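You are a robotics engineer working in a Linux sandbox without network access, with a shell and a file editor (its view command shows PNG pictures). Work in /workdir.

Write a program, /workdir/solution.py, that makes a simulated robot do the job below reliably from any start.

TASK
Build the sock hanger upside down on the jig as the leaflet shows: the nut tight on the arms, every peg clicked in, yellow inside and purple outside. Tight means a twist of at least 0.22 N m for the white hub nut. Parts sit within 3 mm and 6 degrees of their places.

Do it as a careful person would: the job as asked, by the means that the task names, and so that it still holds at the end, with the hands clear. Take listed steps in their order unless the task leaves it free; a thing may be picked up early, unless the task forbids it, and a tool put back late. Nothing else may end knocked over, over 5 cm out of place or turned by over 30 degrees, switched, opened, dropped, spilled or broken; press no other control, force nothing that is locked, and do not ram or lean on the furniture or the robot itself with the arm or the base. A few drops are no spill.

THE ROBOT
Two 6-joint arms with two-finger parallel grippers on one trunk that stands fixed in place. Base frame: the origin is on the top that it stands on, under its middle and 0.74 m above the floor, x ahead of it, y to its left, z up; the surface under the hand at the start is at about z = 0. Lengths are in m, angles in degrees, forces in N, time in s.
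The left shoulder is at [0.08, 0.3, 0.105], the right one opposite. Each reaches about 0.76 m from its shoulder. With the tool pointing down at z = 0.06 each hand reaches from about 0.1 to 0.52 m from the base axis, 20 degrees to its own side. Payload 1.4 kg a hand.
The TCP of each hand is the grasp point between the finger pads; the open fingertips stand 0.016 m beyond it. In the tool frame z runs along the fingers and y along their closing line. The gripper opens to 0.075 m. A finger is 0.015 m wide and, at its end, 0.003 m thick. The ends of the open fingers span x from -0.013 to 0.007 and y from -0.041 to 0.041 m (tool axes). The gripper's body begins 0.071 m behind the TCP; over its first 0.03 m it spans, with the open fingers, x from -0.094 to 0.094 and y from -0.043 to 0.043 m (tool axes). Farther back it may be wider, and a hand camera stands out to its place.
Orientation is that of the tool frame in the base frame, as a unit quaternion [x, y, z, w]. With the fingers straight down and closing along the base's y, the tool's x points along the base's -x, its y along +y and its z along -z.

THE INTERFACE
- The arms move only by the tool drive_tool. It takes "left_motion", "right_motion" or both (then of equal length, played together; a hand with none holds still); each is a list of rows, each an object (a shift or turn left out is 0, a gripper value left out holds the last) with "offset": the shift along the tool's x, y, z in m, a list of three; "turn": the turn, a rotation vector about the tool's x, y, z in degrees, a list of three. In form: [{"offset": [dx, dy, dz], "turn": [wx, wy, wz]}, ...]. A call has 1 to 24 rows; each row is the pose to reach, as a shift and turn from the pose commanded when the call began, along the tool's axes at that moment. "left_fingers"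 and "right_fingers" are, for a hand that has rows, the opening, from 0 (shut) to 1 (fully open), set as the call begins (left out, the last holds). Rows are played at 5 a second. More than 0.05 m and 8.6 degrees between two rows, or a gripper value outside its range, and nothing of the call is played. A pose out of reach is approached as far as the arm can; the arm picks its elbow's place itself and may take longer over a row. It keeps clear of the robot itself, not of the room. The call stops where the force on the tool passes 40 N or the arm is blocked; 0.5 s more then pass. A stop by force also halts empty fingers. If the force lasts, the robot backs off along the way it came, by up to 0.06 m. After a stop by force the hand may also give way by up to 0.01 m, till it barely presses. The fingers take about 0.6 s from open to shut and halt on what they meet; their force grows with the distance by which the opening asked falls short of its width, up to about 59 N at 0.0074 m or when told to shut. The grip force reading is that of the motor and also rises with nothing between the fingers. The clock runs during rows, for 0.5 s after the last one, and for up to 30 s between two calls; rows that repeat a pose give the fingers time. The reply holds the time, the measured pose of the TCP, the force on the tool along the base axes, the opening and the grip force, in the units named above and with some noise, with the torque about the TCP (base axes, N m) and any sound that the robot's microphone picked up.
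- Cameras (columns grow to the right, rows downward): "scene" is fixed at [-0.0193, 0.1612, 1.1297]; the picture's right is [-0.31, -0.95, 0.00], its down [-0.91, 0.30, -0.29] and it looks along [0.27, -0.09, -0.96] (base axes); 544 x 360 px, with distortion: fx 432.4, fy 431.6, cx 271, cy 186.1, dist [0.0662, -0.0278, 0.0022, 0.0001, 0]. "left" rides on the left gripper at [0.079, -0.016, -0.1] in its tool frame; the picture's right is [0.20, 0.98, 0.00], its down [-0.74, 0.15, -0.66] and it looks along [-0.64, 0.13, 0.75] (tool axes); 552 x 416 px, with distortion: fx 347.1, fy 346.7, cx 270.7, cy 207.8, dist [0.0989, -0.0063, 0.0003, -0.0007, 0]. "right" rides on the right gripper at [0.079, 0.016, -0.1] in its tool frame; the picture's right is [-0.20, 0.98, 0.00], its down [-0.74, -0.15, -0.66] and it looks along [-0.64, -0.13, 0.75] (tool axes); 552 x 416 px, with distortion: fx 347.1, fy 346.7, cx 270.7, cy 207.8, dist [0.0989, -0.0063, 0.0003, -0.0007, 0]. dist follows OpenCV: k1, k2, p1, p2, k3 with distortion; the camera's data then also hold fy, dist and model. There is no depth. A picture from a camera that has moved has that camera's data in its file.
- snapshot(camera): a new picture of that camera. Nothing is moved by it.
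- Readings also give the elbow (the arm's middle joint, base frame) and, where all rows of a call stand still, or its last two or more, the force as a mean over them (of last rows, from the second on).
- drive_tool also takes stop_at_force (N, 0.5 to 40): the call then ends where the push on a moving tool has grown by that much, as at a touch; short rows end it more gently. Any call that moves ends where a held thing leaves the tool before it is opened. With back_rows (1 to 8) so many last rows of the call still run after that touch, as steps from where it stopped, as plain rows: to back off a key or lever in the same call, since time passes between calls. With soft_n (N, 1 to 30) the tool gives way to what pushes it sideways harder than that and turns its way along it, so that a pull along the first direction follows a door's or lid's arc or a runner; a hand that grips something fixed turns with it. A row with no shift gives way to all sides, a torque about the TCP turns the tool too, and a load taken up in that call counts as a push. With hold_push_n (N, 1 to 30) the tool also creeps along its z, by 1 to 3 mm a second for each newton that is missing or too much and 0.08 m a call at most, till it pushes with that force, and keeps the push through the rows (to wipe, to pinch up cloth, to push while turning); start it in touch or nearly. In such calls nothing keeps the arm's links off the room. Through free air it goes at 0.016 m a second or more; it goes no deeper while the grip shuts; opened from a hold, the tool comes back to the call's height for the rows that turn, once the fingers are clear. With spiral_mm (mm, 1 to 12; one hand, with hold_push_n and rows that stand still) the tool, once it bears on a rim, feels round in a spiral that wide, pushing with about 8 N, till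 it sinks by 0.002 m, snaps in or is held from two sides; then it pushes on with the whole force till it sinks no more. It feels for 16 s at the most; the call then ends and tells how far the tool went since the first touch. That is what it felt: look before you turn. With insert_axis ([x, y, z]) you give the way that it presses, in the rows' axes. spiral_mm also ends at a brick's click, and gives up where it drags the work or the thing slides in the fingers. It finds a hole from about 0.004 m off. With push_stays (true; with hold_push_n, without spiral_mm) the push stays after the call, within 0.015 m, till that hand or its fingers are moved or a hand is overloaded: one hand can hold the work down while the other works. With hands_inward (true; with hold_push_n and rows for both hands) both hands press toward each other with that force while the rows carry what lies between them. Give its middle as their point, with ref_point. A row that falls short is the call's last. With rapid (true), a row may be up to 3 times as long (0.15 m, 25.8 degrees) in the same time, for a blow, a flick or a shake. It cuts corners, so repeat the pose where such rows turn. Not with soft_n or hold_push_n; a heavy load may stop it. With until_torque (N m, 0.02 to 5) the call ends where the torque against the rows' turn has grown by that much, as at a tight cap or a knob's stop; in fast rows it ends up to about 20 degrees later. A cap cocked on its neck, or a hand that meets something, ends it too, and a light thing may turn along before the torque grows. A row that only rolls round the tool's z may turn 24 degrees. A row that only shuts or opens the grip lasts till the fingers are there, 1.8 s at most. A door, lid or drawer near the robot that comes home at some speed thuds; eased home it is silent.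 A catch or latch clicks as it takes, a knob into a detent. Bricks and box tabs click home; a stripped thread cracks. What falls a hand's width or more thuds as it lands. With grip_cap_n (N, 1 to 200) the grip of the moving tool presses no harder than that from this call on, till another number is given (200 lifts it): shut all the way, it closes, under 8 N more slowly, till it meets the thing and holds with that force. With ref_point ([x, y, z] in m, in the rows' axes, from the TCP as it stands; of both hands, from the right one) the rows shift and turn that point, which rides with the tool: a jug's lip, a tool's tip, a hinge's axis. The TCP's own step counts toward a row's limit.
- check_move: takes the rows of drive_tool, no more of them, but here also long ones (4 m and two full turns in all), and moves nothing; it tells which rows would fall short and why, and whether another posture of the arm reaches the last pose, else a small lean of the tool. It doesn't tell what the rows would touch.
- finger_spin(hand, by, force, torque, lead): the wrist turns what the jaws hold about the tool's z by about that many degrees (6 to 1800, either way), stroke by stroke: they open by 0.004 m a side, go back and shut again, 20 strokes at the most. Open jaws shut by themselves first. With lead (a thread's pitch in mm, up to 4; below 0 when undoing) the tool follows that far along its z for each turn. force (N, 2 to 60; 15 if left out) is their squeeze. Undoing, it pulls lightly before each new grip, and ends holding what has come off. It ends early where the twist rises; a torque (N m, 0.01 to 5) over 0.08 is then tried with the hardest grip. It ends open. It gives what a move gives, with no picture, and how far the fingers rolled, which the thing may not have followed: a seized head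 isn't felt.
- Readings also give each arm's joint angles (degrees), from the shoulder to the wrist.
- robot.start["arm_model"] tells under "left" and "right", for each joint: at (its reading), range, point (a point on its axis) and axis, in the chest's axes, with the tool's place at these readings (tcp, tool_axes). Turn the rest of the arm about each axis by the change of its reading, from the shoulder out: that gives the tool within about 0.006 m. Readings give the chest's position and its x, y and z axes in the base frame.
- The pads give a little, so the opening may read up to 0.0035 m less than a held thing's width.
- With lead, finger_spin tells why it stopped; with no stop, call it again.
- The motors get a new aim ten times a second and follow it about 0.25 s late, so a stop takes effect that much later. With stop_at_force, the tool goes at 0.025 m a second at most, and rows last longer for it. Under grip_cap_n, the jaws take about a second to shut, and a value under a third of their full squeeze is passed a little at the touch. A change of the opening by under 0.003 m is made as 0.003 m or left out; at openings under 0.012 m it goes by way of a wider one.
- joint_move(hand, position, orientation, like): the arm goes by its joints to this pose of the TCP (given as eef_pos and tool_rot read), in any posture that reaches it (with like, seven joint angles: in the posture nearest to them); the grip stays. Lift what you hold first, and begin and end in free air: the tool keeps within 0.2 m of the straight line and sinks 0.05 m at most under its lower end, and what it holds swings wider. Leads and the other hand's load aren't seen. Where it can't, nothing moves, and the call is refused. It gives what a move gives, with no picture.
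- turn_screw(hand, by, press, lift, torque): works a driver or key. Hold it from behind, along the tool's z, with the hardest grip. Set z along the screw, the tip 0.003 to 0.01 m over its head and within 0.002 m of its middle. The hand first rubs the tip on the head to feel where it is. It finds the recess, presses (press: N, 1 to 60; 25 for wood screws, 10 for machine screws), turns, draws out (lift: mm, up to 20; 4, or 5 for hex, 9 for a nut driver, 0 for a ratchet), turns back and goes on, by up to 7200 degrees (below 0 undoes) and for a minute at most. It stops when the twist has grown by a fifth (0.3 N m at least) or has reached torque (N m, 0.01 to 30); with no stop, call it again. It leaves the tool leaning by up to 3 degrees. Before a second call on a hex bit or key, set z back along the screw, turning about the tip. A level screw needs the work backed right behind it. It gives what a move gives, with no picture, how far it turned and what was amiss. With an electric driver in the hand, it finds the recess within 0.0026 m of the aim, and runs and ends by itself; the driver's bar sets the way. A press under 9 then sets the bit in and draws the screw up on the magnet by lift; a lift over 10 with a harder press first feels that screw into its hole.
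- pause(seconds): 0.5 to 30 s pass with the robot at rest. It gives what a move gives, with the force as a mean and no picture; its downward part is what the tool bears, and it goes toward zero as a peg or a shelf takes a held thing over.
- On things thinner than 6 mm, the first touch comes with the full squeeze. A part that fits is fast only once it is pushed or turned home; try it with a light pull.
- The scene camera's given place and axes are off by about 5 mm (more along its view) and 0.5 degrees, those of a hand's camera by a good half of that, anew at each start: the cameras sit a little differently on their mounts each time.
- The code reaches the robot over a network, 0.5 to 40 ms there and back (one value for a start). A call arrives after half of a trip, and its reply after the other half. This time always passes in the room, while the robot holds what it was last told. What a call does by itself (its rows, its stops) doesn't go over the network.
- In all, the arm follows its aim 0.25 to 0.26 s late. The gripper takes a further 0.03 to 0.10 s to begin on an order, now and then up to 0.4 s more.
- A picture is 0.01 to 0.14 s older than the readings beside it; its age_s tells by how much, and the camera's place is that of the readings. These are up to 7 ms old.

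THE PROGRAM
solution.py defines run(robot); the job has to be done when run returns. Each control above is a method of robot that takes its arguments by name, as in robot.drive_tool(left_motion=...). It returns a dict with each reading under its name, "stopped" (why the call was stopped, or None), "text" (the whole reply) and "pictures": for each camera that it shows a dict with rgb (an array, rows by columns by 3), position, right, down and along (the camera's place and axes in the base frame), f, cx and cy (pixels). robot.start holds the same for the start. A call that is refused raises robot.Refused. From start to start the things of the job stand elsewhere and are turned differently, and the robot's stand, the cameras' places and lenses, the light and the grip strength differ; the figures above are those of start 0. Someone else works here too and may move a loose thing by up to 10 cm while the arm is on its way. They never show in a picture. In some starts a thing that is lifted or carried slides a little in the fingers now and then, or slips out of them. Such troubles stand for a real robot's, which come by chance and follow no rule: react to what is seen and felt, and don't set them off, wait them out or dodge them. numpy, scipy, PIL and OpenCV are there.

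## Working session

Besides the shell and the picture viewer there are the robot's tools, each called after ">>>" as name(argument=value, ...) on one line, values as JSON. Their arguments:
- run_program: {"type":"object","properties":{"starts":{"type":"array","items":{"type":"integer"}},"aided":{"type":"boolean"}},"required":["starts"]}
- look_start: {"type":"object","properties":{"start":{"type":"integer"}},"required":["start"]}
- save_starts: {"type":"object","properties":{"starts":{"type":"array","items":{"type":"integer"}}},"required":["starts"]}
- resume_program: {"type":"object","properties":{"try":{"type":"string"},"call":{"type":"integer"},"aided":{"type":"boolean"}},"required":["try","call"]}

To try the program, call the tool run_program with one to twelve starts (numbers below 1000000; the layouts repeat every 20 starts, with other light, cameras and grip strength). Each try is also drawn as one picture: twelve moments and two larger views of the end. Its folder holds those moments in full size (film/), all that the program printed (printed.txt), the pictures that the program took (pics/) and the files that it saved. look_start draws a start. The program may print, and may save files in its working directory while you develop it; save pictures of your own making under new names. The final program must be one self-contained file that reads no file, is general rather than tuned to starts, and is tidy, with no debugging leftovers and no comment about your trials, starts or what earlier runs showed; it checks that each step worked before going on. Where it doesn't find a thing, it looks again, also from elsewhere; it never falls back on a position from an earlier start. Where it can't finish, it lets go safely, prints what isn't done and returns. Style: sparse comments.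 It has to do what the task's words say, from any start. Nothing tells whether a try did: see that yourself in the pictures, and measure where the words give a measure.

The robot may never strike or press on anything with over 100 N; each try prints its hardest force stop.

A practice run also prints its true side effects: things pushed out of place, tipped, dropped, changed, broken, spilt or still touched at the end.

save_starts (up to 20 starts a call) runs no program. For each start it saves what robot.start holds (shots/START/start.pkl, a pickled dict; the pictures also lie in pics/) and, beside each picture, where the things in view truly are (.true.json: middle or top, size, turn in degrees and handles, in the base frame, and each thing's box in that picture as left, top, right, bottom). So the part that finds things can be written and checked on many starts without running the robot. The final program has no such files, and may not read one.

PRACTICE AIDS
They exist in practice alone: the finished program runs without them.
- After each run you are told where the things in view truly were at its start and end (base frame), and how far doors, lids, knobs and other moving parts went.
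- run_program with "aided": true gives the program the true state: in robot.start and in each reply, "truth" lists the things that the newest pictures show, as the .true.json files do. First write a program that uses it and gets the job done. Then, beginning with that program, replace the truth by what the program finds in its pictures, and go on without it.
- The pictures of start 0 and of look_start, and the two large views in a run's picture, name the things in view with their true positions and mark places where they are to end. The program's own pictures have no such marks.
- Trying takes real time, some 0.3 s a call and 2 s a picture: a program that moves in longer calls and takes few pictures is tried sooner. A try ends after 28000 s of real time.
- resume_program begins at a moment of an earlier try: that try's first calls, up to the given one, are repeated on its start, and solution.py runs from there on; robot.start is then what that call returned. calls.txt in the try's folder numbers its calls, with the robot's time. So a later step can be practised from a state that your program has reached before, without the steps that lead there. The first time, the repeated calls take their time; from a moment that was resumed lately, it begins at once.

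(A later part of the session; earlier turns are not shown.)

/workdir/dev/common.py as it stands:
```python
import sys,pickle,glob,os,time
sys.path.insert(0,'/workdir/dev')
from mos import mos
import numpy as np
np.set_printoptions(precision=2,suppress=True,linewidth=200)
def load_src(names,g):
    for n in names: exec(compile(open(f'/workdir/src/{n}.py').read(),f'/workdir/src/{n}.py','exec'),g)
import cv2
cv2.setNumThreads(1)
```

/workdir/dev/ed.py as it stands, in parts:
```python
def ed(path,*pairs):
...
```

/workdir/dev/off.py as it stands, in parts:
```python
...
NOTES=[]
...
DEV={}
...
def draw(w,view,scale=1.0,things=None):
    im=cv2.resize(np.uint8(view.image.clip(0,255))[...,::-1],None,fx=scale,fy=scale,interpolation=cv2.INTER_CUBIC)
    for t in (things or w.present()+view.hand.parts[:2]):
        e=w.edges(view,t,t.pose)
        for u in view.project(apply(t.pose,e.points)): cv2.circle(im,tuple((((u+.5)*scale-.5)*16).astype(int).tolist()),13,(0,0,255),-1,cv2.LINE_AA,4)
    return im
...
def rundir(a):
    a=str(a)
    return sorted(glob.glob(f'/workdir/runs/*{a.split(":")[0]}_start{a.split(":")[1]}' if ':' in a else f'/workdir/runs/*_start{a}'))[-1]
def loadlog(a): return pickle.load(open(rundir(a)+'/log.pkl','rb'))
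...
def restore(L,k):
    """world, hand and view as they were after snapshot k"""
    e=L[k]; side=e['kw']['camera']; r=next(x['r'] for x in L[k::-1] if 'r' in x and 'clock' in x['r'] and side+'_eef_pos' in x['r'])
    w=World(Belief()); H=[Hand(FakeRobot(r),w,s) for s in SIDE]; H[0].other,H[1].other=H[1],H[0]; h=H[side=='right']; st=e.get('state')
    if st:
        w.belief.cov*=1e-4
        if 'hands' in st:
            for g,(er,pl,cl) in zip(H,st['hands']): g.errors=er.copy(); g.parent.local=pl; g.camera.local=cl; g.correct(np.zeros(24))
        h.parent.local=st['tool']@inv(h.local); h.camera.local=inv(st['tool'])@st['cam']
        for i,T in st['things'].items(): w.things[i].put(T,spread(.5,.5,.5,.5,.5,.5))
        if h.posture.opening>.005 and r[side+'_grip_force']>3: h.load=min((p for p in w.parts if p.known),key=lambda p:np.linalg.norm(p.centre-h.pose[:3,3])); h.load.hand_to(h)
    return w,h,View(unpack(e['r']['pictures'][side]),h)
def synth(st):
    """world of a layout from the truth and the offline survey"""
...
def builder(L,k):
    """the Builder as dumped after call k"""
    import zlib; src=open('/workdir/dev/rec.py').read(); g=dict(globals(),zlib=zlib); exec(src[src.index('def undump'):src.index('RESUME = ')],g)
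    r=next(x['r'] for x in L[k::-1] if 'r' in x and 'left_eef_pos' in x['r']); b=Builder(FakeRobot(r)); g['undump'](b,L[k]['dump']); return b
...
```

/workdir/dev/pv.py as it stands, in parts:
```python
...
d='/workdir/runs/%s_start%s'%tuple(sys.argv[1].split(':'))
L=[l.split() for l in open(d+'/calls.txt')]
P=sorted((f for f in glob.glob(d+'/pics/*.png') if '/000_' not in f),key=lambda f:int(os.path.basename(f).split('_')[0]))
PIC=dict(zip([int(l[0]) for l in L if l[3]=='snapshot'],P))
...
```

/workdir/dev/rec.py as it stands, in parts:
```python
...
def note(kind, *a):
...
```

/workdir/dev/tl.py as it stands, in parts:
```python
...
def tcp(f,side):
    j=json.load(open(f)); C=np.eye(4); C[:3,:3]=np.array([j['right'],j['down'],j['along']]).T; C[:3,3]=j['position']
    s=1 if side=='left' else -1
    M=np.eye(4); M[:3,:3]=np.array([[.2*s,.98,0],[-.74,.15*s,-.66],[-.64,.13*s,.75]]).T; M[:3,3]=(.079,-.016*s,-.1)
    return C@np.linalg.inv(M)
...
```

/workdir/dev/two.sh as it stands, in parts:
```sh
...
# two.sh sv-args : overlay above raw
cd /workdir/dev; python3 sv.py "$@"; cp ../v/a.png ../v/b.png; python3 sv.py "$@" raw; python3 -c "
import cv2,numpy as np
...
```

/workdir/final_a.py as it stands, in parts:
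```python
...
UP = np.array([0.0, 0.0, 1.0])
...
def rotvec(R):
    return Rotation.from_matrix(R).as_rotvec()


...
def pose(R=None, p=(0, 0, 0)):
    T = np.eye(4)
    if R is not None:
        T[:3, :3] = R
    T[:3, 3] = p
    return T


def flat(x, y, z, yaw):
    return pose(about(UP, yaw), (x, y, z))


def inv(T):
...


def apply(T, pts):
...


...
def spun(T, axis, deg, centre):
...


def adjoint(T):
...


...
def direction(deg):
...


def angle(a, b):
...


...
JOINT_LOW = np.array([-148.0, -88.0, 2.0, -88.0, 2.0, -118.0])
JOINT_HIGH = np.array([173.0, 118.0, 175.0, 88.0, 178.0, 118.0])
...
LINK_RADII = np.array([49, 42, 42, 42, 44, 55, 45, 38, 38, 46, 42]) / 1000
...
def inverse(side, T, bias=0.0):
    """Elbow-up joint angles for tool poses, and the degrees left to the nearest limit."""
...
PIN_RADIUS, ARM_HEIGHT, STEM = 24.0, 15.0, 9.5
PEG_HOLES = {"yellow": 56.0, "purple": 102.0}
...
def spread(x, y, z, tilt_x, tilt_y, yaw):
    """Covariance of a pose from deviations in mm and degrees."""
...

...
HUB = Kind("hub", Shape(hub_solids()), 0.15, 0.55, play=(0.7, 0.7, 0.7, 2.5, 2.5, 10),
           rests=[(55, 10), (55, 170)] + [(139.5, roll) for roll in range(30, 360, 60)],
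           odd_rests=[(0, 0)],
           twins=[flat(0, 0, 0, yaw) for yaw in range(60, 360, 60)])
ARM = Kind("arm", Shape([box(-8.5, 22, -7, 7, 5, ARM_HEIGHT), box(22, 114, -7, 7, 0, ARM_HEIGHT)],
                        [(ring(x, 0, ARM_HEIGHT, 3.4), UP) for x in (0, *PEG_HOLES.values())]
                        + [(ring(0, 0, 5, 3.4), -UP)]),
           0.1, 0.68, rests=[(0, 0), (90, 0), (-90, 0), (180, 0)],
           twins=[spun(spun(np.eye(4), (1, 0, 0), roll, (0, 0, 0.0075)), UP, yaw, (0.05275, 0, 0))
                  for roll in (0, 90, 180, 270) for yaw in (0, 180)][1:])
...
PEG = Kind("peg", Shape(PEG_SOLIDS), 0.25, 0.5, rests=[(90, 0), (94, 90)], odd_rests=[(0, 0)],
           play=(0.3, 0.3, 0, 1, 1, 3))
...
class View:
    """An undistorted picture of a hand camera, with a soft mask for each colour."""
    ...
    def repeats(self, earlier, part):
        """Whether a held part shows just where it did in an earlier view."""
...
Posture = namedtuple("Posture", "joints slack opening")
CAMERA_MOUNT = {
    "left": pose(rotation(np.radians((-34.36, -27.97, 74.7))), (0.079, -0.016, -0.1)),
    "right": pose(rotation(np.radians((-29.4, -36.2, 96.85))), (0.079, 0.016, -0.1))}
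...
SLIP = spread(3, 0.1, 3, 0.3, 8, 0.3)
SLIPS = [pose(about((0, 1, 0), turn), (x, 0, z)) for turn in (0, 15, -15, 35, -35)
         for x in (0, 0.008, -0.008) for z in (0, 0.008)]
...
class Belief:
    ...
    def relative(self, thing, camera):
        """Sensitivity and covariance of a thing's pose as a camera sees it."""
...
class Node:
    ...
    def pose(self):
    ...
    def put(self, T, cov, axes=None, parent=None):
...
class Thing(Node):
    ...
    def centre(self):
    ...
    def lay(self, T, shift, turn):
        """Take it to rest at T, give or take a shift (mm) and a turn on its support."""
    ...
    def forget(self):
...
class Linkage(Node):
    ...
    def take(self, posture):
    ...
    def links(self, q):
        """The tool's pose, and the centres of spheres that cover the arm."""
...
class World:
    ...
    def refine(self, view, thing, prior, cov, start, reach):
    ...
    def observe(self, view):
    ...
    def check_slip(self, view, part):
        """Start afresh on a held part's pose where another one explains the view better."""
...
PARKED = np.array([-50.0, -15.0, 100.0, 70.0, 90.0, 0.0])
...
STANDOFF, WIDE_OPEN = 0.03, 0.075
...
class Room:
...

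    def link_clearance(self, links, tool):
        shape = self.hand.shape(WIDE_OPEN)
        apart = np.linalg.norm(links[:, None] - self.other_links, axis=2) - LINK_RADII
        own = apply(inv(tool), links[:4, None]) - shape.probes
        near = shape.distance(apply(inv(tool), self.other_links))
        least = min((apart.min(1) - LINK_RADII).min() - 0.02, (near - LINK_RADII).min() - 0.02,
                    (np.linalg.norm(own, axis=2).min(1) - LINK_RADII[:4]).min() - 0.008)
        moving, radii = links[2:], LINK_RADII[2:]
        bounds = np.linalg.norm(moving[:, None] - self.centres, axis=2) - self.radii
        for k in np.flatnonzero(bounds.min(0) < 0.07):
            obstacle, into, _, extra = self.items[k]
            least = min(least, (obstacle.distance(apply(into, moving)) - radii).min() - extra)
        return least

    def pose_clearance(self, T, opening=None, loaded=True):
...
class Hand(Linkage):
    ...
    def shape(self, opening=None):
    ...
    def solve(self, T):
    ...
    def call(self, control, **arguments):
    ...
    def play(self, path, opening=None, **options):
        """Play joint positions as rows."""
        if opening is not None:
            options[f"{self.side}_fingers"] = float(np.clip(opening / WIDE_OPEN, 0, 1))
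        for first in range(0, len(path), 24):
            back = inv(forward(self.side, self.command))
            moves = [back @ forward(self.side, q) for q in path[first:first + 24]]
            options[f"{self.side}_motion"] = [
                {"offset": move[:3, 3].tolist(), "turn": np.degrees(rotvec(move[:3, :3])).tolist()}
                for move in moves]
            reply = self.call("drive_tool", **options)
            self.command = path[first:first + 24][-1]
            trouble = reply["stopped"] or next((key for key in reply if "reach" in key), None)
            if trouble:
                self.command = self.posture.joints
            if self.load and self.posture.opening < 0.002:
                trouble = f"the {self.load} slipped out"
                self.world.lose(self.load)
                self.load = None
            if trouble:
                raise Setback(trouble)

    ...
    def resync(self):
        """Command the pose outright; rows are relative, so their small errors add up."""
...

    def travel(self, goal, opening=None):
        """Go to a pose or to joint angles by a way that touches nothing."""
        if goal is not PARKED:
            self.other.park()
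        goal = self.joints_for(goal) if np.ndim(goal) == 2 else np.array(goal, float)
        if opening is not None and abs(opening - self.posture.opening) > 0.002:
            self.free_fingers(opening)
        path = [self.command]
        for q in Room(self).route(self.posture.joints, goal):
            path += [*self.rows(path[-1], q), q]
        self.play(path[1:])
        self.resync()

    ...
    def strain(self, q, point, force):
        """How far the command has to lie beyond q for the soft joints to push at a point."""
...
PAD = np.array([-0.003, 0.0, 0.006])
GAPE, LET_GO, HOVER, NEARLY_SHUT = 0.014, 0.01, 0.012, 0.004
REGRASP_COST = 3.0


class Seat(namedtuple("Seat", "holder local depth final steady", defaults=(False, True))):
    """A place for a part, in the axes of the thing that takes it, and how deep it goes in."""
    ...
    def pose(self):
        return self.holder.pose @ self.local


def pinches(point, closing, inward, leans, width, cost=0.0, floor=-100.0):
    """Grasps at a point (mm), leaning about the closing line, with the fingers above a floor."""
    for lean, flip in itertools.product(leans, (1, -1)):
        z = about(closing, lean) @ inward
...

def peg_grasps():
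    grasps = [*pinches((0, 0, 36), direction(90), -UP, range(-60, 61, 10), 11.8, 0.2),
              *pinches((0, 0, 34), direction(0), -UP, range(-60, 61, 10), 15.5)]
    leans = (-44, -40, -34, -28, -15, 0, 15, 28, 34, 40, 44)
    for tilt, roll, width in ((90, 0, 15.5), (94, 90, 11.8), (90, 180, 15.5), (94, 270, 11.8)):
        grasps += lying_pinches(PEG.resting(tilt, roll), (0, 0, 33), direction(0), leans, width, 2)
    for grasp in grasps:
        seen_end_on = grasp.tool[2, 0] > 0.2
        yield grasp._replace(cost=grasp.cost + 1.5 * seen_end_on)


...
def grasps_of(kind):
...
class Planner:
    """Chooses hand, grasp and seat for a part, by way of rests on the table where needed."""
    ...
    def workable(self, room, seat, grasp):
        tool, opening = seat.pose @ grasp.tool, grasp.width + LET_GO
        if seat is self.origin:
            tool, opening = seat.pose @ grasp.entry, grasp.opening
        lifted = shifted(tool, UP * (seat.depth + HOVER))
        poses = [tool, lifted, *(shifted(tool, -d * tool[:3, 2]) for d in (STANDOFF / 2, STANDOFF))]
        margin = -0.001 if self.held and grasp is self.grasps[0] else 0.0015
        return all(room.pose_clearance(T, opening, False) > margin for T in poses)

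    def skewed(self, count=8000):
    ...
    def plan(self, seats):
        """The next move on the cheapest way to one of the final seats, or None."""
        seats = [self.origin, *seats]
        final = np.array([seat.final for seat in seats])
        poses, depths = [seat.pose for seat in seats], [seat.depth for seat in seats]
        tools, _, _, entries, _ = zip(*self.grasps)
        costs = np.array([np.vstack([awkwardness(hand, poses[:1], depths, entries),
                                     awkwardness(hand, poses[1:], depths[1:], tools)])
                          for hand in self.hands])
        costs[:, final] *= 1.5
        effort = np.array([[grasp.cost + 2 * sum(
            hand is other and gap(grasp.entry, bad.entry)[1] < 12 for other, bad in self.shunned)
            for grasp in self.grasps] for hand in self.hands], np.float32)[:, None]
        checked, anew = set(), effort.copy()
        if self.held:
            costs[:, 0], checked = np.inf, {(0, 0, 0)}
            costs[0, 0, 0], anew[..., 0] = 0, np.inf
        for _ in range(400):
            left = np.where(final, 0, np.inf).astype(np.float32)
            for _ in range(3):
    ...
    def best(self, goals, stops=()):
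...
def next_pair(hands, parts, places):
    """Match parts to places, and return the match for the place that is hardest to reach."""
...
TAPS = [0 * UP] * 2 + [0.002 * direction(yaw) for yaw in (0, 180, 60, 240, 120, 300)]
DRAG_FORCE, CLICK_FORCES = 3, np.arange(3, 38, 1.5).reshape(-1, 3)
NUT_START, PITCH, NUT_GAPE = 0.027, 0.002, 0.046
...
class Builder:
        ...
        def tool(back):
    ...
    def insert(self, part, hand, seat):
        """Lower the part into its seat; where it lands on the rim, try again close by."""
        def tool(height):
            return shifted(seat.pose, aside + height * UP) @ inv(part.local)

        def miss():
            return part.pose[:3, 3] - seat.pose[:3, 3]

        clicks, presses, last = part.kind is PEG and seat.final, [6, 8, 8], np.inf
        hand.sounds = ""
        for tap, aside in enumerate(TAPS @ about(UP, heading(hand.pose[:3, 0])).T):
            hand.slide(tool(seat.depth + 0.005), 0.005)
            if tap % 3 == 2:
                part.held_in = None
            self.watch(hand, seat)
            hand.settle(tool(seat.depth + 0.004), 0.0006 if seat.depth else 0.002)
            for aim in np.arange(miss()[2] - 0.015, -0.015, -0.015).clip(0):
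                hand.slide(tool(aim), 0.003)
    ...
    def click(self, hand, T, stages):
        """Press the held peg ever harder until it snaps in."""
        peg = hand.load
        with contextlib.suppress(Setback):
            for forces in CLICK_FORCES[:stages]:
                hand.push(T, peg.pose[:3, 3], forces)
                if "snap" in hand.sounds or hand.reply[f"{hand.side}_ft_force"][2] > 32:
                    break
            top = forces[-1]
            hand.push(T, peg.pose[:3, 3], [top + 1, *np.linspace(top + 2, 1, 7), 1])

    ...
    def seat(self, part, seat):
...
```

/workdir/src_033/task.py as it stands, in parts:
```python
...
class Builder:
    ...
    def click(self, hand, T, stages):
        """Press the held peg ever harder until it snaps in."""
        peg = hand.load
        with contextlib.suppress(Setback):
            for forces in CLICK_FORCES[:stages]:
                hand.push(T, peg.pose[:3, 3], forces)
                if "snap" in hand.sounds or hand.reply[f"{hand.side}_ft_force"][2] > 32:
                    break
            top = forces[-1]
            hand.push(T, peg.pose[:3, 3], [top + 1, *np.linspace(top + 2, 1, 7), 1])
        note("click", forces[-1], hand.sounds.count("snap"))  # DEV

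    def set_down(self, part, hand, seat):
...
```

```bash
cd /workdir/dev && cat ed.py && cat > /tmp/e1.py <<'E'
from ed import ed
ed('motion','''            trouble = reply["stopped"] or next((key for key in reply if "reach" in key), None)
            note("play", self, trouble)  # DEV
            if trouble:
                self.command = self.posture.joints
''','''            short = next((key for key in reply if "reach" in key), None)
            trouble = reply["stopped"] or short
            note("play", self, trouble)  # DEV
            if short:
                self.relax()
            elif trouble:
                self.command = self.posture.joints
''','''    def travel(self, goal, opening=None):
''','''    def relax(self):
        """Command the pose that the hand has, until it no longer presses on anything."""
        for _ in range(5):
            self.command = self.posture.joints
            self.resync()
            self.call("pause", seconds=0.5)
            note("relax", self.thrust())  # DEV
            if self.thrust() < 3:
                break

    def thrust(self):
        force = self.reply.get(f"{self.side}_mean force", self.reply[f"{self.side}_ft_force"])
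        return np.linalg.norm(force)

    def travel(self, goal, opening=None):
''','''        own = apply(inv(tool), links[:4, None]) - shape.probes
''','','''                    (np.linalg.norm(own, axis=2).min(1) - LINK_RADII[:4]).min() - 0.008)
''','''                    self.own_clearance(tool, links) - 0.008)
''','''    def link_clearance(self, links, tool):
''','''    def own_clearance(self, tool, links):
        """How far the hand, opened wide, stays from its own upper arm."""
        own = apply(inv(tool), links[:4, None]) - self.hand.shape(WIDE_OPEN).probes
        return (np.linalg.norm(own, axis=2).min(1) - LINK_RADII[:4]).min()

    def can_press(self, T, point, force):
        """Whether the robot takes a command that lies far enough beyond T to press so hard."""
        q = self.hand.solve(T)[0]
        q = q + self.hand.strain(q, point, -force * UP)
        return ((q > JOINT_LOW) & (q < JOINT_HIGH)).all() and (
            self.own_clearance(*self.hand.links(q)) > -0.008)

    def link_clearance(self, links, tool):
''')
ed('plan','''        return all(room.pose_clearance(T, opening, False) > margin for T in poses)
''','''        if seat.clicks and not room.can_press(tool, seat.pose[:3, 3], CLICK_FORCE):
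            return False
        return all(room.pose_clearance(T, opening, False) > margin for T in poses)
''','''        return self.holder.pose @ self.local
''','''        return self.holder.pose @ self.local

    @property
    def clicks(self):
        return self.final and self.holder.kind is ARM
''','''REGRASP_COST = 3.0
''','''REGRASP_COST, CLICK_FORCE = 3.0, 25
''','''def peg_grasps():
''','''def end_on(tool):
    """Whether the camera looks along a peg that is held so, and can't see its tip."""
    return tool[2, 0] > 0.2


def peg_grasps():
''','''    for grasp in grasps:
        seen_end_on = grasp.tool[2, 0] > 0.2
        yield grasp._replace(cost=grasp.cost + 1.5 * seen_end_on)
''','''    return [grasp._replace(cost=grasp.cost + 1.5 * end_on(grasp.tool)) for grasp in grasps]
''','''        costs[:, final] *= 1.5
''','''        costs[:, final] *= 1.5
        costs[:, [seat.clicks for seat in seats]] += [15 * end_on(tool) for tool in tools]
''')
ed('task','''        clicks, presses, last = part.kind is PEG and seat.final, [6, 8, 8], np.inf
''','''        clicks, presses, last = seat.clicks, [5, 6, 7], np.inf
''','''        note("click", forces[-1], hand.sounds.count("snap"))  # DEV
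''','''        if hand.thrust() > 7:
            hand.relax()
        note("click", forces[-1], hand.sounds.count("snap"))  # DEV
''','''hand.reply[f"{hand.side}_ft_force"][2] > 32''','''hand.thrust() > 30''','np.arange(3, 38, 1.5)','np.arange(3, 34, 1.5)')
E
PYTHONPATH=. python3 /tmp/e1.py; cat p3.py | head -60; ls ../worlds; grep -h -B1 "\] click" ../runs/033_start*/trace.txt | grep tcp | sed 's/.*F \[//; s/\].*//' | awk -F, '{print int(sqrt($1*$1+$2*$2+$3*$3))}' | sort -n | uniq -c
```

```text
def ed(path,*pairs):
    path='/workdir/src/'+path+'.py' if '/' not in path else path
    s=open(path).read()
    for a,b in zip(pairs[::2],pairs[1::2]):
        if isinstance(a,tuple):
            assert s.count(a[0])==1,(s.count(a[0]),a[0]); i=s.index(a[0]); j=s.index(a[1],i+1) if a[1] else len(s); s=s[:i]+b+s[j:]
        else:
            assert s.count(a)==1,(s.count(a),a); s=s.replace(a,b)
    open(path,'w').write(s)
from off import *
import time
np.set_printoptions(precision=3,suppress=True,linewidth=200)
L=loadlog('022:0'); b=builder(L,231); h=b.hands[0]; r=Room(h); print(r.arm_clearance(h.posture.joints))
for _ in range(3):
    t=time.time()
    try: print(len(r.route(h.posture.joints,PARKED)))
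    except Setback as e: print(e)
    print(time.time()-t)
0.pkl
1.pkl
10.pkl
11.pkl
12.pkl
13.pkl
14.pkl
15.pkl
16.pkl
17.pkl
18.pkl
19.pkl
2.pkl
3.pkl
4.pkl
5.pkl
6.pkl
7.pkl
8.pkl
9.pkl
     10 0
     23 1
     14 2
     10 3
      5 4
      2 5
      3 6
      4 7
      1 20
```

```bash
cd /workdir; diff -r src_033 src | grep -c '^[<>]'; grep -n "def builder" -A14 dev/*.py | head -30; cat dev/p1.py | head -50
```

```text
62
dev/off.py:81:def builder(L,k):
dev/off.py-82-    """the Builder as dumped after call k"""
dev/off.py-83-    import zlib; src=open('/workdir/dev/rec.py').read(); g=dict(globals(),zlib=zlib); exec(src[src.index('def undump'):src.index('RESUME = ')],g)
dev/off.py-84-    r=next(x['r'] for x in L[k::-1] if 'r' in x and 'left_eef_pos' in x['r']); b=Builder(FakeRobot(r)); g['undump'](b,L[k]['dump']); return b
dev/off.py-85-def scatter(panels,bad,size=520):
dev/off.py-86-    ims=[]
dev/off.py-87-    for name,x,y in panels:
dev/off.py-88-        im=np.full((size,size,3),255,np.uint8); f=lambda v,a:20+(v-a.min())/(np.ptp(a)+1e-9)*(size-40)
dev/off.py-89-        for u,v,b in zip(f(x,x),size-f(y,y),bad): cv2.circle(im,(int(u),int(v)),3,(0,0,255) if b else (0,160,0),-1)
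dev/off.py-90-        cv2.putText(im,f'{name} x {x.min():.0f}..{x.max():.0f} y {y.min():.0f}..{y.max():.0f}',(5,14),0,.5,(0,0,0),1); cv2.rectangle(im,(0,0),(size-1,size-1),0,1); ims.append(im)
dev/off.py-91-    cv2.imwrite('/workdir/v/a.png',np.hstack(ims))
from off import *
L=loadlog('010:19'); k=max(i for i,e in enumerate(L) if 'state' in e); w,h,v=restore(L,k); H=sorted([h,h.other],key=lambda h:h.side)
for kind in (HUB,ARM,NUT,PEG): t=time.time(); print(kind.name,len(grasps_of(kind)),time.time()-t)
w.hub.put(w.jig.pose@flat(0,0,.07,0),spread(1,1,1,1,1,1))
places=[[Seat(w.hub, flat(*direction(yaw) * PIN_RADIUS / 1000, yaw), 0.009, True)] for yaw in range(0, 360, 60)]
p,pl=next_pair(H,w.arms,places)
for p in w.arms:
    t=time.time(); m=Planner(H,p).best(pl); print(p.centre,m and (m.hand.side,m.cost,m.seat.final),time.time()-t)
for r in (0,2,3):
  for yaw in (0,90,180,270):
    w.hub.lay(flat(.3,-.55,0,yaw)@HUB.rests[r],1,1)
    t=time.time(); m=Planner(H,w.hub).best([Seat(w.jig, flat(0, 0, .07, yaw), 0.058, True) for yaw in (0, 180)]); print(r,yaw,m and (m.hand.side,m.cost,m.seat.final,m.grasp.width),time.time()-t)
```

```bash
cd /workdir/dev && cat > p5.py <<'E'
from off import *
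np.set_printoptions(precision=3,suppress=True,linewidth=200)
for st in map(int,sys.argv[1:]):
    w,H=synth(st); S=spread(1,1,1,1,1,1); t0=time.time()
    for h in H: h.take(Posture(PARKED.copy(),np.zeros(6),0.02))
    w.hub.put(w.jig.pose@flat(0,0,.07,0),S,parent=w.jig); w.nut.put(w.hub.pose@flat(0,0,.015,0),S,parent=w.hub)
    for a,yaw in zip(w.arms,range(0,360,60)): a.put(w.hub.pose@flat(*direction(yaw)*PIN_RADIUS/1000,yaw),S,parent=w.hub)
    if st==0:
        p=min((p for p in w.pegs if p.known and p.colour=='purple'),key=lambda p:np.linalg.norm(p.centre[:2]-(.323,-.34))) if all(p.known for p in w.pegs) else next(p for p in w.pegs if not p.known)
        b=builder(L:=loadlog('029:60'),max(k for k,e in enumerate(L) if 'dump' in e and k<920)); del L
        T=next(q.pose for q in b.world.pegs if q.known and q.pose[2,2]<.5); p.lay(T,1,1)
    out=[]
    for colour,x in PEG_HOLES.items():
        parts=[p for p in w.pegs if p.colour==colour]
        places=[[Seat(arm,flat(x/1000,0,ARM_HEIGHT/1000,yaw),STEM/1000,True) for yaw in (0,180)] for arm in w.arms]
        while parts:
            p,pl=next_pair(H,parts,places); s=''; stops=[]
            for _ in range(5):
                m=Planner(H,p).best(pl,stops)
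                if not m: s+='NONE'; p.put(pl[0].pose,S,parent=pl[0].holder); break
                stops=m.stops; T=m.seat.pose@m.grasp.tool
                s+=m.hand.side[0]+('E' if end_on(m.grasp.tool) else '')+('%d'%angle(T[:3,2],-UP) if m.seat.final else 't' if m.seat.depth else '_')
                p.put(m.seat.pose,S,parent=m.seat.holder if m.seat.depth else None)
                if m.seat.final: break
            out.append(s); parts.remove(p); places=[q for q in places if q is not pl]
    print(st,*out,round(time.time()-t0),flush=True)
E
(python3 p5.py 0 1 2 3 4 5 6 7 8 9 > /tmp/a.txt 2>&1 &); python3 p5.py 10 11 12 13 14 15 16 17 18 19; sleep 20; cat /tmp/a.txt
```

```text
10 l20 r30 l30 r30 l10 l30 l20 l30 r30 l20 l20 r20 1
11 r20 r20 r20 r10 r10 r10 r20 r30 r30 r10 r10 r10 0
12 l20 l19 l19 l9 l9 l9 l20 l29 l19 l9 l9 l9 0
13 r19 l29 r29 r19 l19 r29 l29 l29 r19 r19 l29 r29 0
14 r29 l29 r19 rtl29 r19 r19 l29 r29 r19 rtl29 r9 r19 1
15 r19 l29 r30 l19 r19 r20 r19 l19 l19 r30 l19 r9 0
16 l19 r29 l29 r29 l9 l29 l19 l29 r19 l19 l19 r19 0
17 r29 l29 r20 rtl30 r19 r19 l29 r29 r20 rtl30 r9 r19 1
18 r20 r19 r10 r19 r19 r9 r29 r19 r30 r9 r19 r9 0
19 r20 r30 r20 r30 r10 r20 r30 r40 r10 rtl30 r10 r20 0
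0 r9 r30 r20 l20 r10 l40 r20 l30 r10 r10 rEtl20 l30 1
1 l19 l19 l9 l9 l9 l9 l19 l19 l9 l9 l9 l9 0
2 r20 r29 r29 r19 r20 r9 r30 r39 rtl39 r9 r20 r9 0
3 l19 r29 l29 r19 l9 l29 l19 l29 r19 l19 l19 r19 0
4 r29 l29 r20 rtl30 r19 r19 l29 r29 r20 rtl30 r9 r19 1
5 r19 l19 r20 rtr20 l9 rtl9 r9 l19 rtl9 r20 l19 r10 4
6 l20 l20 rtl30 l10 l10 l10 l30 l30 l40 l10 l10 r40 1
7 r20 l29 r29 l19 r19 l29 r19 l19 l19 rtl19 l19 r9 1
8 l20 r30 l29 r20 l10 l29 l20 l29 r20 l19 l20 r20 0
9 l20 l19 rtl19 l10 l9 l9 l30 l29 l39 l10 l9 l19 0
```

```bash
cd /workdir/dev && sed -n 1,200p ../src/vision.py
```

```text
# ---------------------------------------------------------------- pictures

Edges = namedtuple("Edges", "points tangents lands contour rim share")
Fit = namedtuple("Fit", "pose step cov score count")


def ramp(values, zero, one):
    return np.clip((values - zero) / (one - zero), 0, 1)


class View:
    """An undistorted picture of a hand camera, with a soft mask for each colour."""

    def __init__(self, picture, hand):
        self.hand, self.posture = hand, hand.posture
        self.focal = np.array([picture["f"], picture.get("fy", picture["f"])])
        self.middle = np.array([picture["cx"], picture["cy"]])
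        self.size = picture["rgb"].shape[1::-1]
        K = np.column_stack([np.eye(3, 2) * self.focal, (*self.middle, 1)])
        dist = np.array(picture.get("dist", np.zeros(5)), float)
        source = cv2.initUndistortRectifyMap(K, dist, None, K, self.size, cv2.CV_32FC2)[0]
        self.inside = ((source > 3) & (source < np.subtract(self.size, 4))).all(2)
        rgb = cv2.remap(np.float32(picture["rgb"]), source, None, cv2.INTER_CUBIC,
                        borderMode=cv2.BORDER_REPLICATE)
        self.image = cv2.GaussianBlur(rgb, (0, 0), 0.7).clip(1)
        self.gripper = self.silhouette(hand.parts, 5)
        self.grey = np.median(self.image[self.gripper], axis=0)
        self.gripper |= self._limbs()
        red, green, blue = cv2.split(self.image / self.grey)
        self.warmth = (red - blue) / np.maximum.reduce([red, green, blue])

    def _limbs(self):
        canvas = np.zeros(self.size[::-1], np.uint8)
        for hand in (self.hand, self.hand.other):
            for centre, radius in zip(hand.links(hand.posture.joints)[1], LINK_RADII):
                if apply(inv(self.camera), centre)[2] > 0.05:
                    cv2.circle(canvas, self.project(centre).astype(int).tolist(),
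                               int(radius * self.pixels_per_metre(centre)), 1, -1)
        return canvas > 0

    def colours(self):
        hue, saturation, value = cv2.split(cv2.cvtColor(self.image / self.grey, cv2.COLOR_RGB2HSV))

        def tinted(centre, width, pale, full):
            return (ramp(abs(hue - centre), width + 4, width) * ramp(saturation, pale, full)
                    * ramp(value, 0.6, 0.9))

        around = cv2.morphologyEx(value * (self.warmth > 0.2), cv2.MORPH_CLOSE, np.ones((45, 45)))
        colours = {"teal": tinted(175, 32, 0.15, 0.3), "purple": tinted(272, 32, 0.25, 0.4),
                   "yellow": np.maximum(tinted(51, 13, 0.55, 0.7), tinted(52, 8, 0.36, 0.46)),
                   "white": ramp(self.warmth, 0.2, 0.1) * ramp(saturation, 0.33, 0.25)
                   * ramp(value, 1.3, 1.7) * ~self.gripper,
                   "black": ramp(value, 1.9, 1.4) * ramp(saturation, 0.35, 0.22),
                   "slot": ramp(value / around.clip(0.1), 0.8, 0.65) * ~self.gripper
                   * (self.warmth > 0.15)}
        load = self.hand.load
        if load and load.colour != "white":
            between = self.silhouette([load], 12) & ~self.silhouette(self.hand.parts, 0)
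            shade = 0.6 * ramp(value, 1.1, 0.9) * between
            colours[load.colour] = np.maximum(colours[load.colour], shade)
        colours["pegs"] = np.maximum(colours["yellow"], colours["purple"])
        return {name: np.float32(mask) for name, mask in colours.items()}

    def shed(self):
        """Free the colour masks, which are too large to keep for many views."""
        vars(self).pop("colours", None)

    @property
    def camera(self):
        return self.hand.camera.pose

    def project(self, pts):
        seen = apply(inv(self.camera), pts)
        return seen[..., :2] / seen[..., 2:].clip(0.005) * self.focal + self.middle

    def pixels_per_metre(self, point):
        return self.focal[0] / max(apply(inv(self.camera), point)[2], 0.05)

    def ground(self, uv, height):
        """Where the rays through these pixels come down to a height."""
        camera = self.camera
        rays = (uv - self.middle) / self.focal @ camera[:3, :2].T + camera[:3, 2]
        return camera[:3, 3] + rays * (height - camera[2, 3]) / rays[..., 2:].clip(None, -0.01)

    def lookup(self, image, uv):
        u, v = np.moveaxis(np.clip(uv + 0.5, 0, np.subtract(self.size, 1)).astype(int), -1, 0)
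        return image[v, u]

    def paint(self, canvas, shape, T, corner=(0, 0), scale=1.0):
        uv = (self.project(apply(T, shape.corners)) - corner) * scale
        for part in np.split(np.int32(uv.clip(-4000, 4000) * 8), shape.splits):
            cv2.fillConvexPoly(canvas, cv2.convexHull(part), 1, shift=3)
        return canvas

    def silhouette(self, things, grow):
        canvas = np.zeros(self.size[::-1], np.uint8)
        for thing in things:
            self.paint(canvas, thing.kind.shape, thing.pose)
        return cv2.dilate(canvas, np.ones((2 * grow + 1, 2 * grow + 1))) > 0

    def on_wood(self, blob):
        """How much of a blob's surroundings has the warm tone of the table."""
        around = (cv2.dilate(np.uint8(blob), np.ones((9, 9))) > 0) & ~blob & ~self.gripper
        warm = around & self.inside & (self.warmth > 0.2)
        return ramp(warm.sum() / (around.sum() + 1), 0.2, 0.6)

    def repeats(self, earlier, part):
        """Whether a held part shows just where it did in an earlier view."""
        region, ridges = self.silhouette([part], 2) & ~self.silhouette(self.hand.parts, 1), []
        for view in (self, earlier):
            slope = np.linalg.norm(cv2.Sobel(np.log(view.image + 10), -1, 0, 1), axis=2) ** 0.5
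            ridges.append((slope - cv2.blur(slope, (1, 7)))[region])
        return np.dot(*ridges) > 0.25 * np.linalg.norm(ridges, axis=1).prod()

    def _peaks(self, uv, normals, reach, colour, outer):
        """Places and strengths of the picture's edges along each normal."""
        steps = np.arange(-math.ceil(reach) - 2, math.ceil(reach) + 2.1, 0.5)
        grid = np.float32(uv[:, None] + normals[:, None] * steps[:, None])
        along = np.float32(normals[:, None, ::-1] * (1.2, -1.2))
        profile = sum(cv2.remap(self.image, grid + k * along, None, cv2.INTER_CUBIC,
                                borderMode=cv2.BORDER_REPLICATE) for k in (-1, 0, 1)) / 3
        slope = np.linalg.norm(profile[:, 4:-2] - profile[:, 2:-4], axis=2)
        before, here, after = slope[:, :-2], slope[:, 1:-1], slope[:, 2:]
        strength = ramp(here, 2.0, 8.0) * (here > before) * (here >= after)
        strength *= 0.6 + 0.4 * here / (here.max(1, keepdims=True) + 1e-6)
        if colour:
            mask = cv2.remap(self.colours[colour], grid, None, cv2.INTER_LINEAR)
            strength *= mask[:, :-8] * (1 - 0.5 * mask[:, 8:] * outer[:, None])
        bend = np.minimum(before - 2 * here + after, -1e-6)
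        return steps[4:-4] + np.clip(0.25 * (before - after) / bend, -0.3, 0.3), strength

    def fit(self, edges, colour, prior, cov, start, reach):
        """The pose near the prior that lays the model's edges on the picture's."""
        shift = inv(prior) @ start
        step = np.r_[shift[:3, 3], rotvec(shift[:3, :3]), 0.0]
        stiffness = np.eye(7) / 0.3 ** 2  # the seventh unknown is the bloom of bright outlines
        stiffness[:6, :6] = np.linalg.inv(cov)
        back = inv(self.camera)
        for width in np.geomspace(max(reach, 2.0), 1.5, 2 + int(2.5 * math.log(max(reach / 2, 1)))):
            T = nudged(prior, step[:6])
            uv, ahead, inward = self.project(apply(T, [
                edges.points, edges.points + edges.tangents, edges.points + 1e-4 * edges.lands]))
            normals = (ahead - uv)[:, ::-1] * (1, -1)
            normals *= np.where((normals * (inward - uv)).sum(1) > 0, -1, 1)[:, None]
            normals /= np.linalg.norm(normals, axis=1, keepdims=True) + 1e-9
            seen = apply(back @ T, edges.points)
            depth = seen[:, 2:].clip(0.005)
            rate = np.column_stack([normals, -(normals * seen[:, :2] / depth).sum(1)])
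            rate = rate * self.focal[0] / depth @ (back @ prior)[:3, :3]
            lever = edges.points @ rotation(step[3:6]).T
            J = np.column_stack([rate, np.cross(lever, rate), edges.contour])
            places, strength = self._peaks(uv, normals, 1.3 * width, colour,
                                           edges.contour & ~edges.rim)
            places += (J @ step)[:, None]
            for _ in range(3):
                match = strength * np.exp(-((places - (J @ step)[:, None]) / width) ** 2)
                best = np.arange(len(J)), match.argmax(1)
                weighted = J.T * match[best] * min(1, 80 / len(J)) / (0.4 * width) ** 2
                firmness = weighted @ J + stiffness
                step = np.linalg.solve(firmness, weighted @ places[best])
        return Fit(nudged(prior, step[:6]), step[:6], np.linalg.inv(firmness)[:6, :6],
                   match[best].mean(), len(J))


class Patch:
    """The part of a colour mask around a point, on which silhouettes are tried out."""

    def __init__(self, view, mask, centre, radius, reach, hidden):
        self.view = view
        size = radius * view.pixels_per_metre(centre)
        self.scale = min(1.0, 40 / size)
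        self.reach = math.ceil(reach * self.scale)
        half = math.ceil(1.5 * size * self.scale) + self.reach
        steps = np.arange(-half, half + 1) / self.scale
        uv = view.project(centre) + np.stack(np.meshgrid(steps, steps), -1)
        self.corner = uv[self.reach, self.reach]
        spots = view.ground(uv[1::3, 1::3], centre[2])
        clear = np.float32(~hidden(spots.reshape(-1, 3))).reshape(spots.shape[:2])
        inside, colour = view.lookup(view.inside, uv), view.lookup(mask, uv)
        self.clear = np.maximum(cv2.resize(clear, uv.shape[:2]), colour) * inside
        self.votes = (2 * colour - 1) * self.clear

    def match(self, marks, T):
        """Best shift of the marks: explained area, pose, share in sight and share in colour."""
        canvas = np.zeros(np.subtract(self.votes.shape, 2 * self.reach), np.float32)
        self.view.paint(canvas, marks, T, self.corner, self.scale)
        steps = np.linspace(-1, 1, 2 * self.reach + 1) ** 2
        area = canvas.sum() + 1e-6
        gains = cv2.matchTemplate(self.votes, canvas, cv2.TM_CCORR)
        x, y = cv2.minMaxLoc(gains - 0.03 * area * (steps + steps[:, None]))[3]
        clear = (self.clear[y:y + len(canvas), x:x + len(canvas)] * canvas).sum() + 1e-6
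        centre = apply(T, marks.centre)
        uv = self.view.project(centre) + (np.array([x, y]) - self.reach) / self.scale
        moved = shifted(T, self.view.ground(uv, centre[2]) - centre)
        return gains[y, x] / self.scale ** 2, moved, clear / area, (1 + gains[y, x] / clear) / 2
```

```bash
cd /workdir/dev && cat > s4.py <<'E'
from off import *
np.set_printoptions(precision=3,suppress=True,linewidth=200)
d=rundir('034:120'); C=[l.split() for l in open(d+'/calls.txt')]
P=sorted((f for f in glob.glob(d+'/pics/*.png') if '/000_' not in f),key=lambda f:int(os.path.basename(f).split('_')[0]))
PIC=dict(zip([int(l[0]) for l in C if l[3]=='snapshot'],P))
w,H=synth(0); h=H[1]
for t in w.things:
    t.forget()
def view(n):
    j=json.load(open(PIC[n][:-4]+'.json')); j['rgb']=cv2.imread(PIC[n])[...,::-1]
    T=pose(Rotation.from_matrix(np.array([j['right'],j['down'],j['along']]).T).as_matrix(),j['position'])@inv(CAMERA_MOUNT['right'])
    h.take(Posture(inverse('right',T)[0],np.zeros(6),0.015)); return View(j,h)
v=view(126); hub=w.hub; best=None
for g in grasps_of(HUB):
    if abs(g.width-.0155)>1e-4 or not -.5<g.tool[2,0]<.1: continue
    T=h.pose@inv(g.tool); hub.put(T,spread(3,3,3,4,4,6),parent=h); h.load=hub
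    f,_=w.refine(v,hub,T,w.belief.relative(hub,h.camera)[1],T,15)
    if f and (not best or f.score>best.score): best=f
print('first',best.score,best.count,HUB.score); w.belief.cov*=1e-3
loc=inv(h.pose)@best.pose; hub.put(best.pose,spread(.3,.3,.5,.5,.5,.5),parent=h); ims=[draw(w,v)]
for n in (129,131,147,208):
    u=view(n); hub.put(h.pose@loc,spread(.3,.3,.5,.5,.5,.5),parent=h); hub.held_in=v; NOTES.clear(); t=time.time()
    print(n,'repeats',u.repeats(v,hub)); w.check_slip(u,hub); w.observe(u); print([x for x in NOTES if x[0]!='fit'],[x[3].score for x in NOTES if x[0]=='fit'],hub.pose[:3,2],time.time()-t); ims.append(draw(w,u))
cv2.imwrite('../v/a.png',np.hstack([i[:300,130:430] for i in ims]))
E
python3 s4.py
```

```text
first 0.6118686471681738 691 0.55
129 repeats False
[('changed', True)] [np.float64(0.06397528316009325), np.float64(0.06397528316009325)] [0.047 0.031 0.998] 1.895909070968628
131 repeats False
[('changed', True)] [np.float64(0.07099241844151104), np.float64(0.07099241844151104)] [0.05  0.036 0.998] 1.9576401710510254
147 repeats False
[('changed', True)] [np.float64(0.05775724689041957), np.float64(0.05775724689041957)] [0.02  0.005 1.   ] 1.9447228908538818
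208 repeats False
[('changed', True)] [np.float64(0.05843452252229765), np.float64(0.05843452252229765)] [0.04  0.031 0.999] 1.9113943576812744
```

```bash
cd /workdir/dev && cat > /tmp/e2.py <<'E'
from ed import ed
ed('world','''         for x in (0, 0.008, -0.008) for z in (0, 0.008)]
''','''         for x in (0, 0.008, -0.008) for z in (0, 0.008)]
SWIVELS = [spun(flat(0, 0, z, 0), (0, 1, 0), way * turn, (0, 0, 0.008))
           for turn in range(30, 110, 12) for way in (1, -1) for z in (0, 0.008)]
''','''        for slip, reach in itertools.product(SLIPS, (7, 20)):
''','''        slips = SLIPS if stay.score > 0.5 * part.kind.score else SLIPS + SWIVELS
        for slip, reach in itertools.product(slips, (7, 20)):
''')
E
PYTHONPATH=. python3 /tmp/e2.py; python3 s4.py
```

```text
first 0.6118686471681738 691 0.55
129 repeats False
[('changed', True)] [np.float64(0.06397528316009325), np.float64(0.06397528316009325)] [0.047 0.031 0.998] 3.9117047786712646
131 repeats False
[('changed', True)] [np.float64(0.07099241844151104), np.float64(0.07099241844151104)] [0.05  0.036 0.998] 3.9107794761657715
147 repeats False
[('changed', True)] [np.float64(0.05775724689041957), np.float64(0.05775724689041957)] [0.02  0.005 1.   ] 4.042601585388184
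208 repeats False
[('changed', True)] [np.float64(0.05843452252229765), np.float64(0.05843452252229765)] [0.04  0.031 0.999] 4.058794975280762
```

View /workdir/v/a.png

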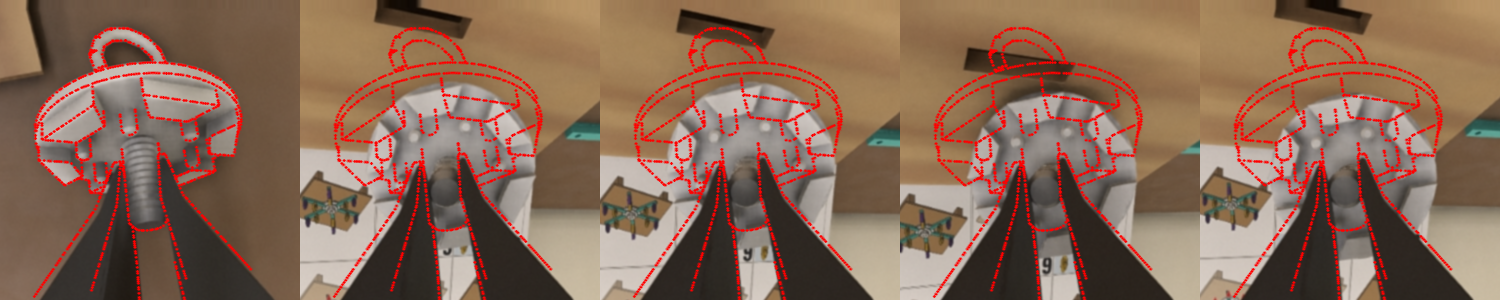

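```bash
cd /workdir/dev && sed '/^for n in (129/,$d' s4.py > s5.py && cat >> s5.py <<'E'
u=view(131); tool=h.pose; T=tool@loc; hub.put(T,spread(.3,.3,.5,.5,.5,.5),parent=h)
cov,A=w.belief.relative(hub,h.camera)[1],adjoint(inv(T)@tool); R=[]
for extra,name in ((0,'plain'),(spread(0,0,0,0,0,10),'roll')):
  R=[]
  for turn,z,x in itertools.product(range(-80,-19,10),(0,.008,.016),(0,)):
    S=tool@spun(np.eye(4),(0,1,0),turn,(0,0,.008))@loc@flat(0,0,-z,0)
    f,_=w.refine(u,hub,S,cov+A@SLIP@A.T+extra,S,20)
    if f: M=inv(tool)@f.pose@inv(loc); R.append((round(f.score,2),f.count,turn,z,np.degrees(rotvec(M[:3,:3])).round(),apply(inv(f.pose)@tool,PAD)*1000,f.pose))
  R.sort(key=lambda r:-r[0]); print(name,apply(inv(loc),PAD)*1000)
  for r in R[:8]: print(*r[:-1])
  hub.local=inv(tool)@R[0][-1]; ims.append(draw(w,u)); hub.local=loc
cv2.imwrite('../v/a.png',np.hstack([i[:300,130:430] for i in ims]))
E
python3 s5.py
```

```text
first 0.6118686471681738 691 0.55
plain [ 1.986 -3.21  27.725]
0.35 430 -70 0.016 [  0. -55.  -0.] [ 0.078  0.306 43.725]
0.35 426 -60 0.016 [  0. -54.   0.] [ 0.05   0.179 43.979]
0.35 421 -30 0.008 [  1. -56.  -0.] [-0.048  0.907 42.454]
0.35 429 -30 0.016 [ -0. -54.   0.] [ 0.063 -0.301 43.946]
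0.35 423 -20 0.008 [ -0. -53.  -0.] [ 0.405 -0.82  43.655]
0.34 427 -70 0.008 [  0. -56.  -0.] [-0.275  1.051 42.024]
0.34 431 -50 0.016 [  0. -55.  -0.] [ 0.055  0.473 43.172]
0.34 430 -40 0.016 [  0. -55.  -0.] [ 0.04   0.47  43.211]
roll [ 1.986 -3.21  27.725]
0.36 478 -20 0.008 [  1. -49.   2.] [ 2.446 -3.079 42.393]
0.35 421 -70 0.016 [  0. -55.   0.] [ 0.022  0.472 43.339]
0.35 429 -40 0.016 [  0. -55.   1.] [ 0.067  0.402 43.277]
0.35 428 -30 0.008 [  1. -56.   2.] [-0.103  0.928 41.686]
0.35 426 -30 0.016 [  0. -55.   0.] [ 0.054  0.483 43.378]
0.34 428 -70 0.008 [  0. -57.  -1.] [-0.613  1.29  40.251]
0.34 426 -50 0.008 [  0. -56.   1.] [-0.388  0.855 41.354]
0.34 428 -50 0.016 [  0. -56.  -1.] [-0.654  1.004 41.253]
```

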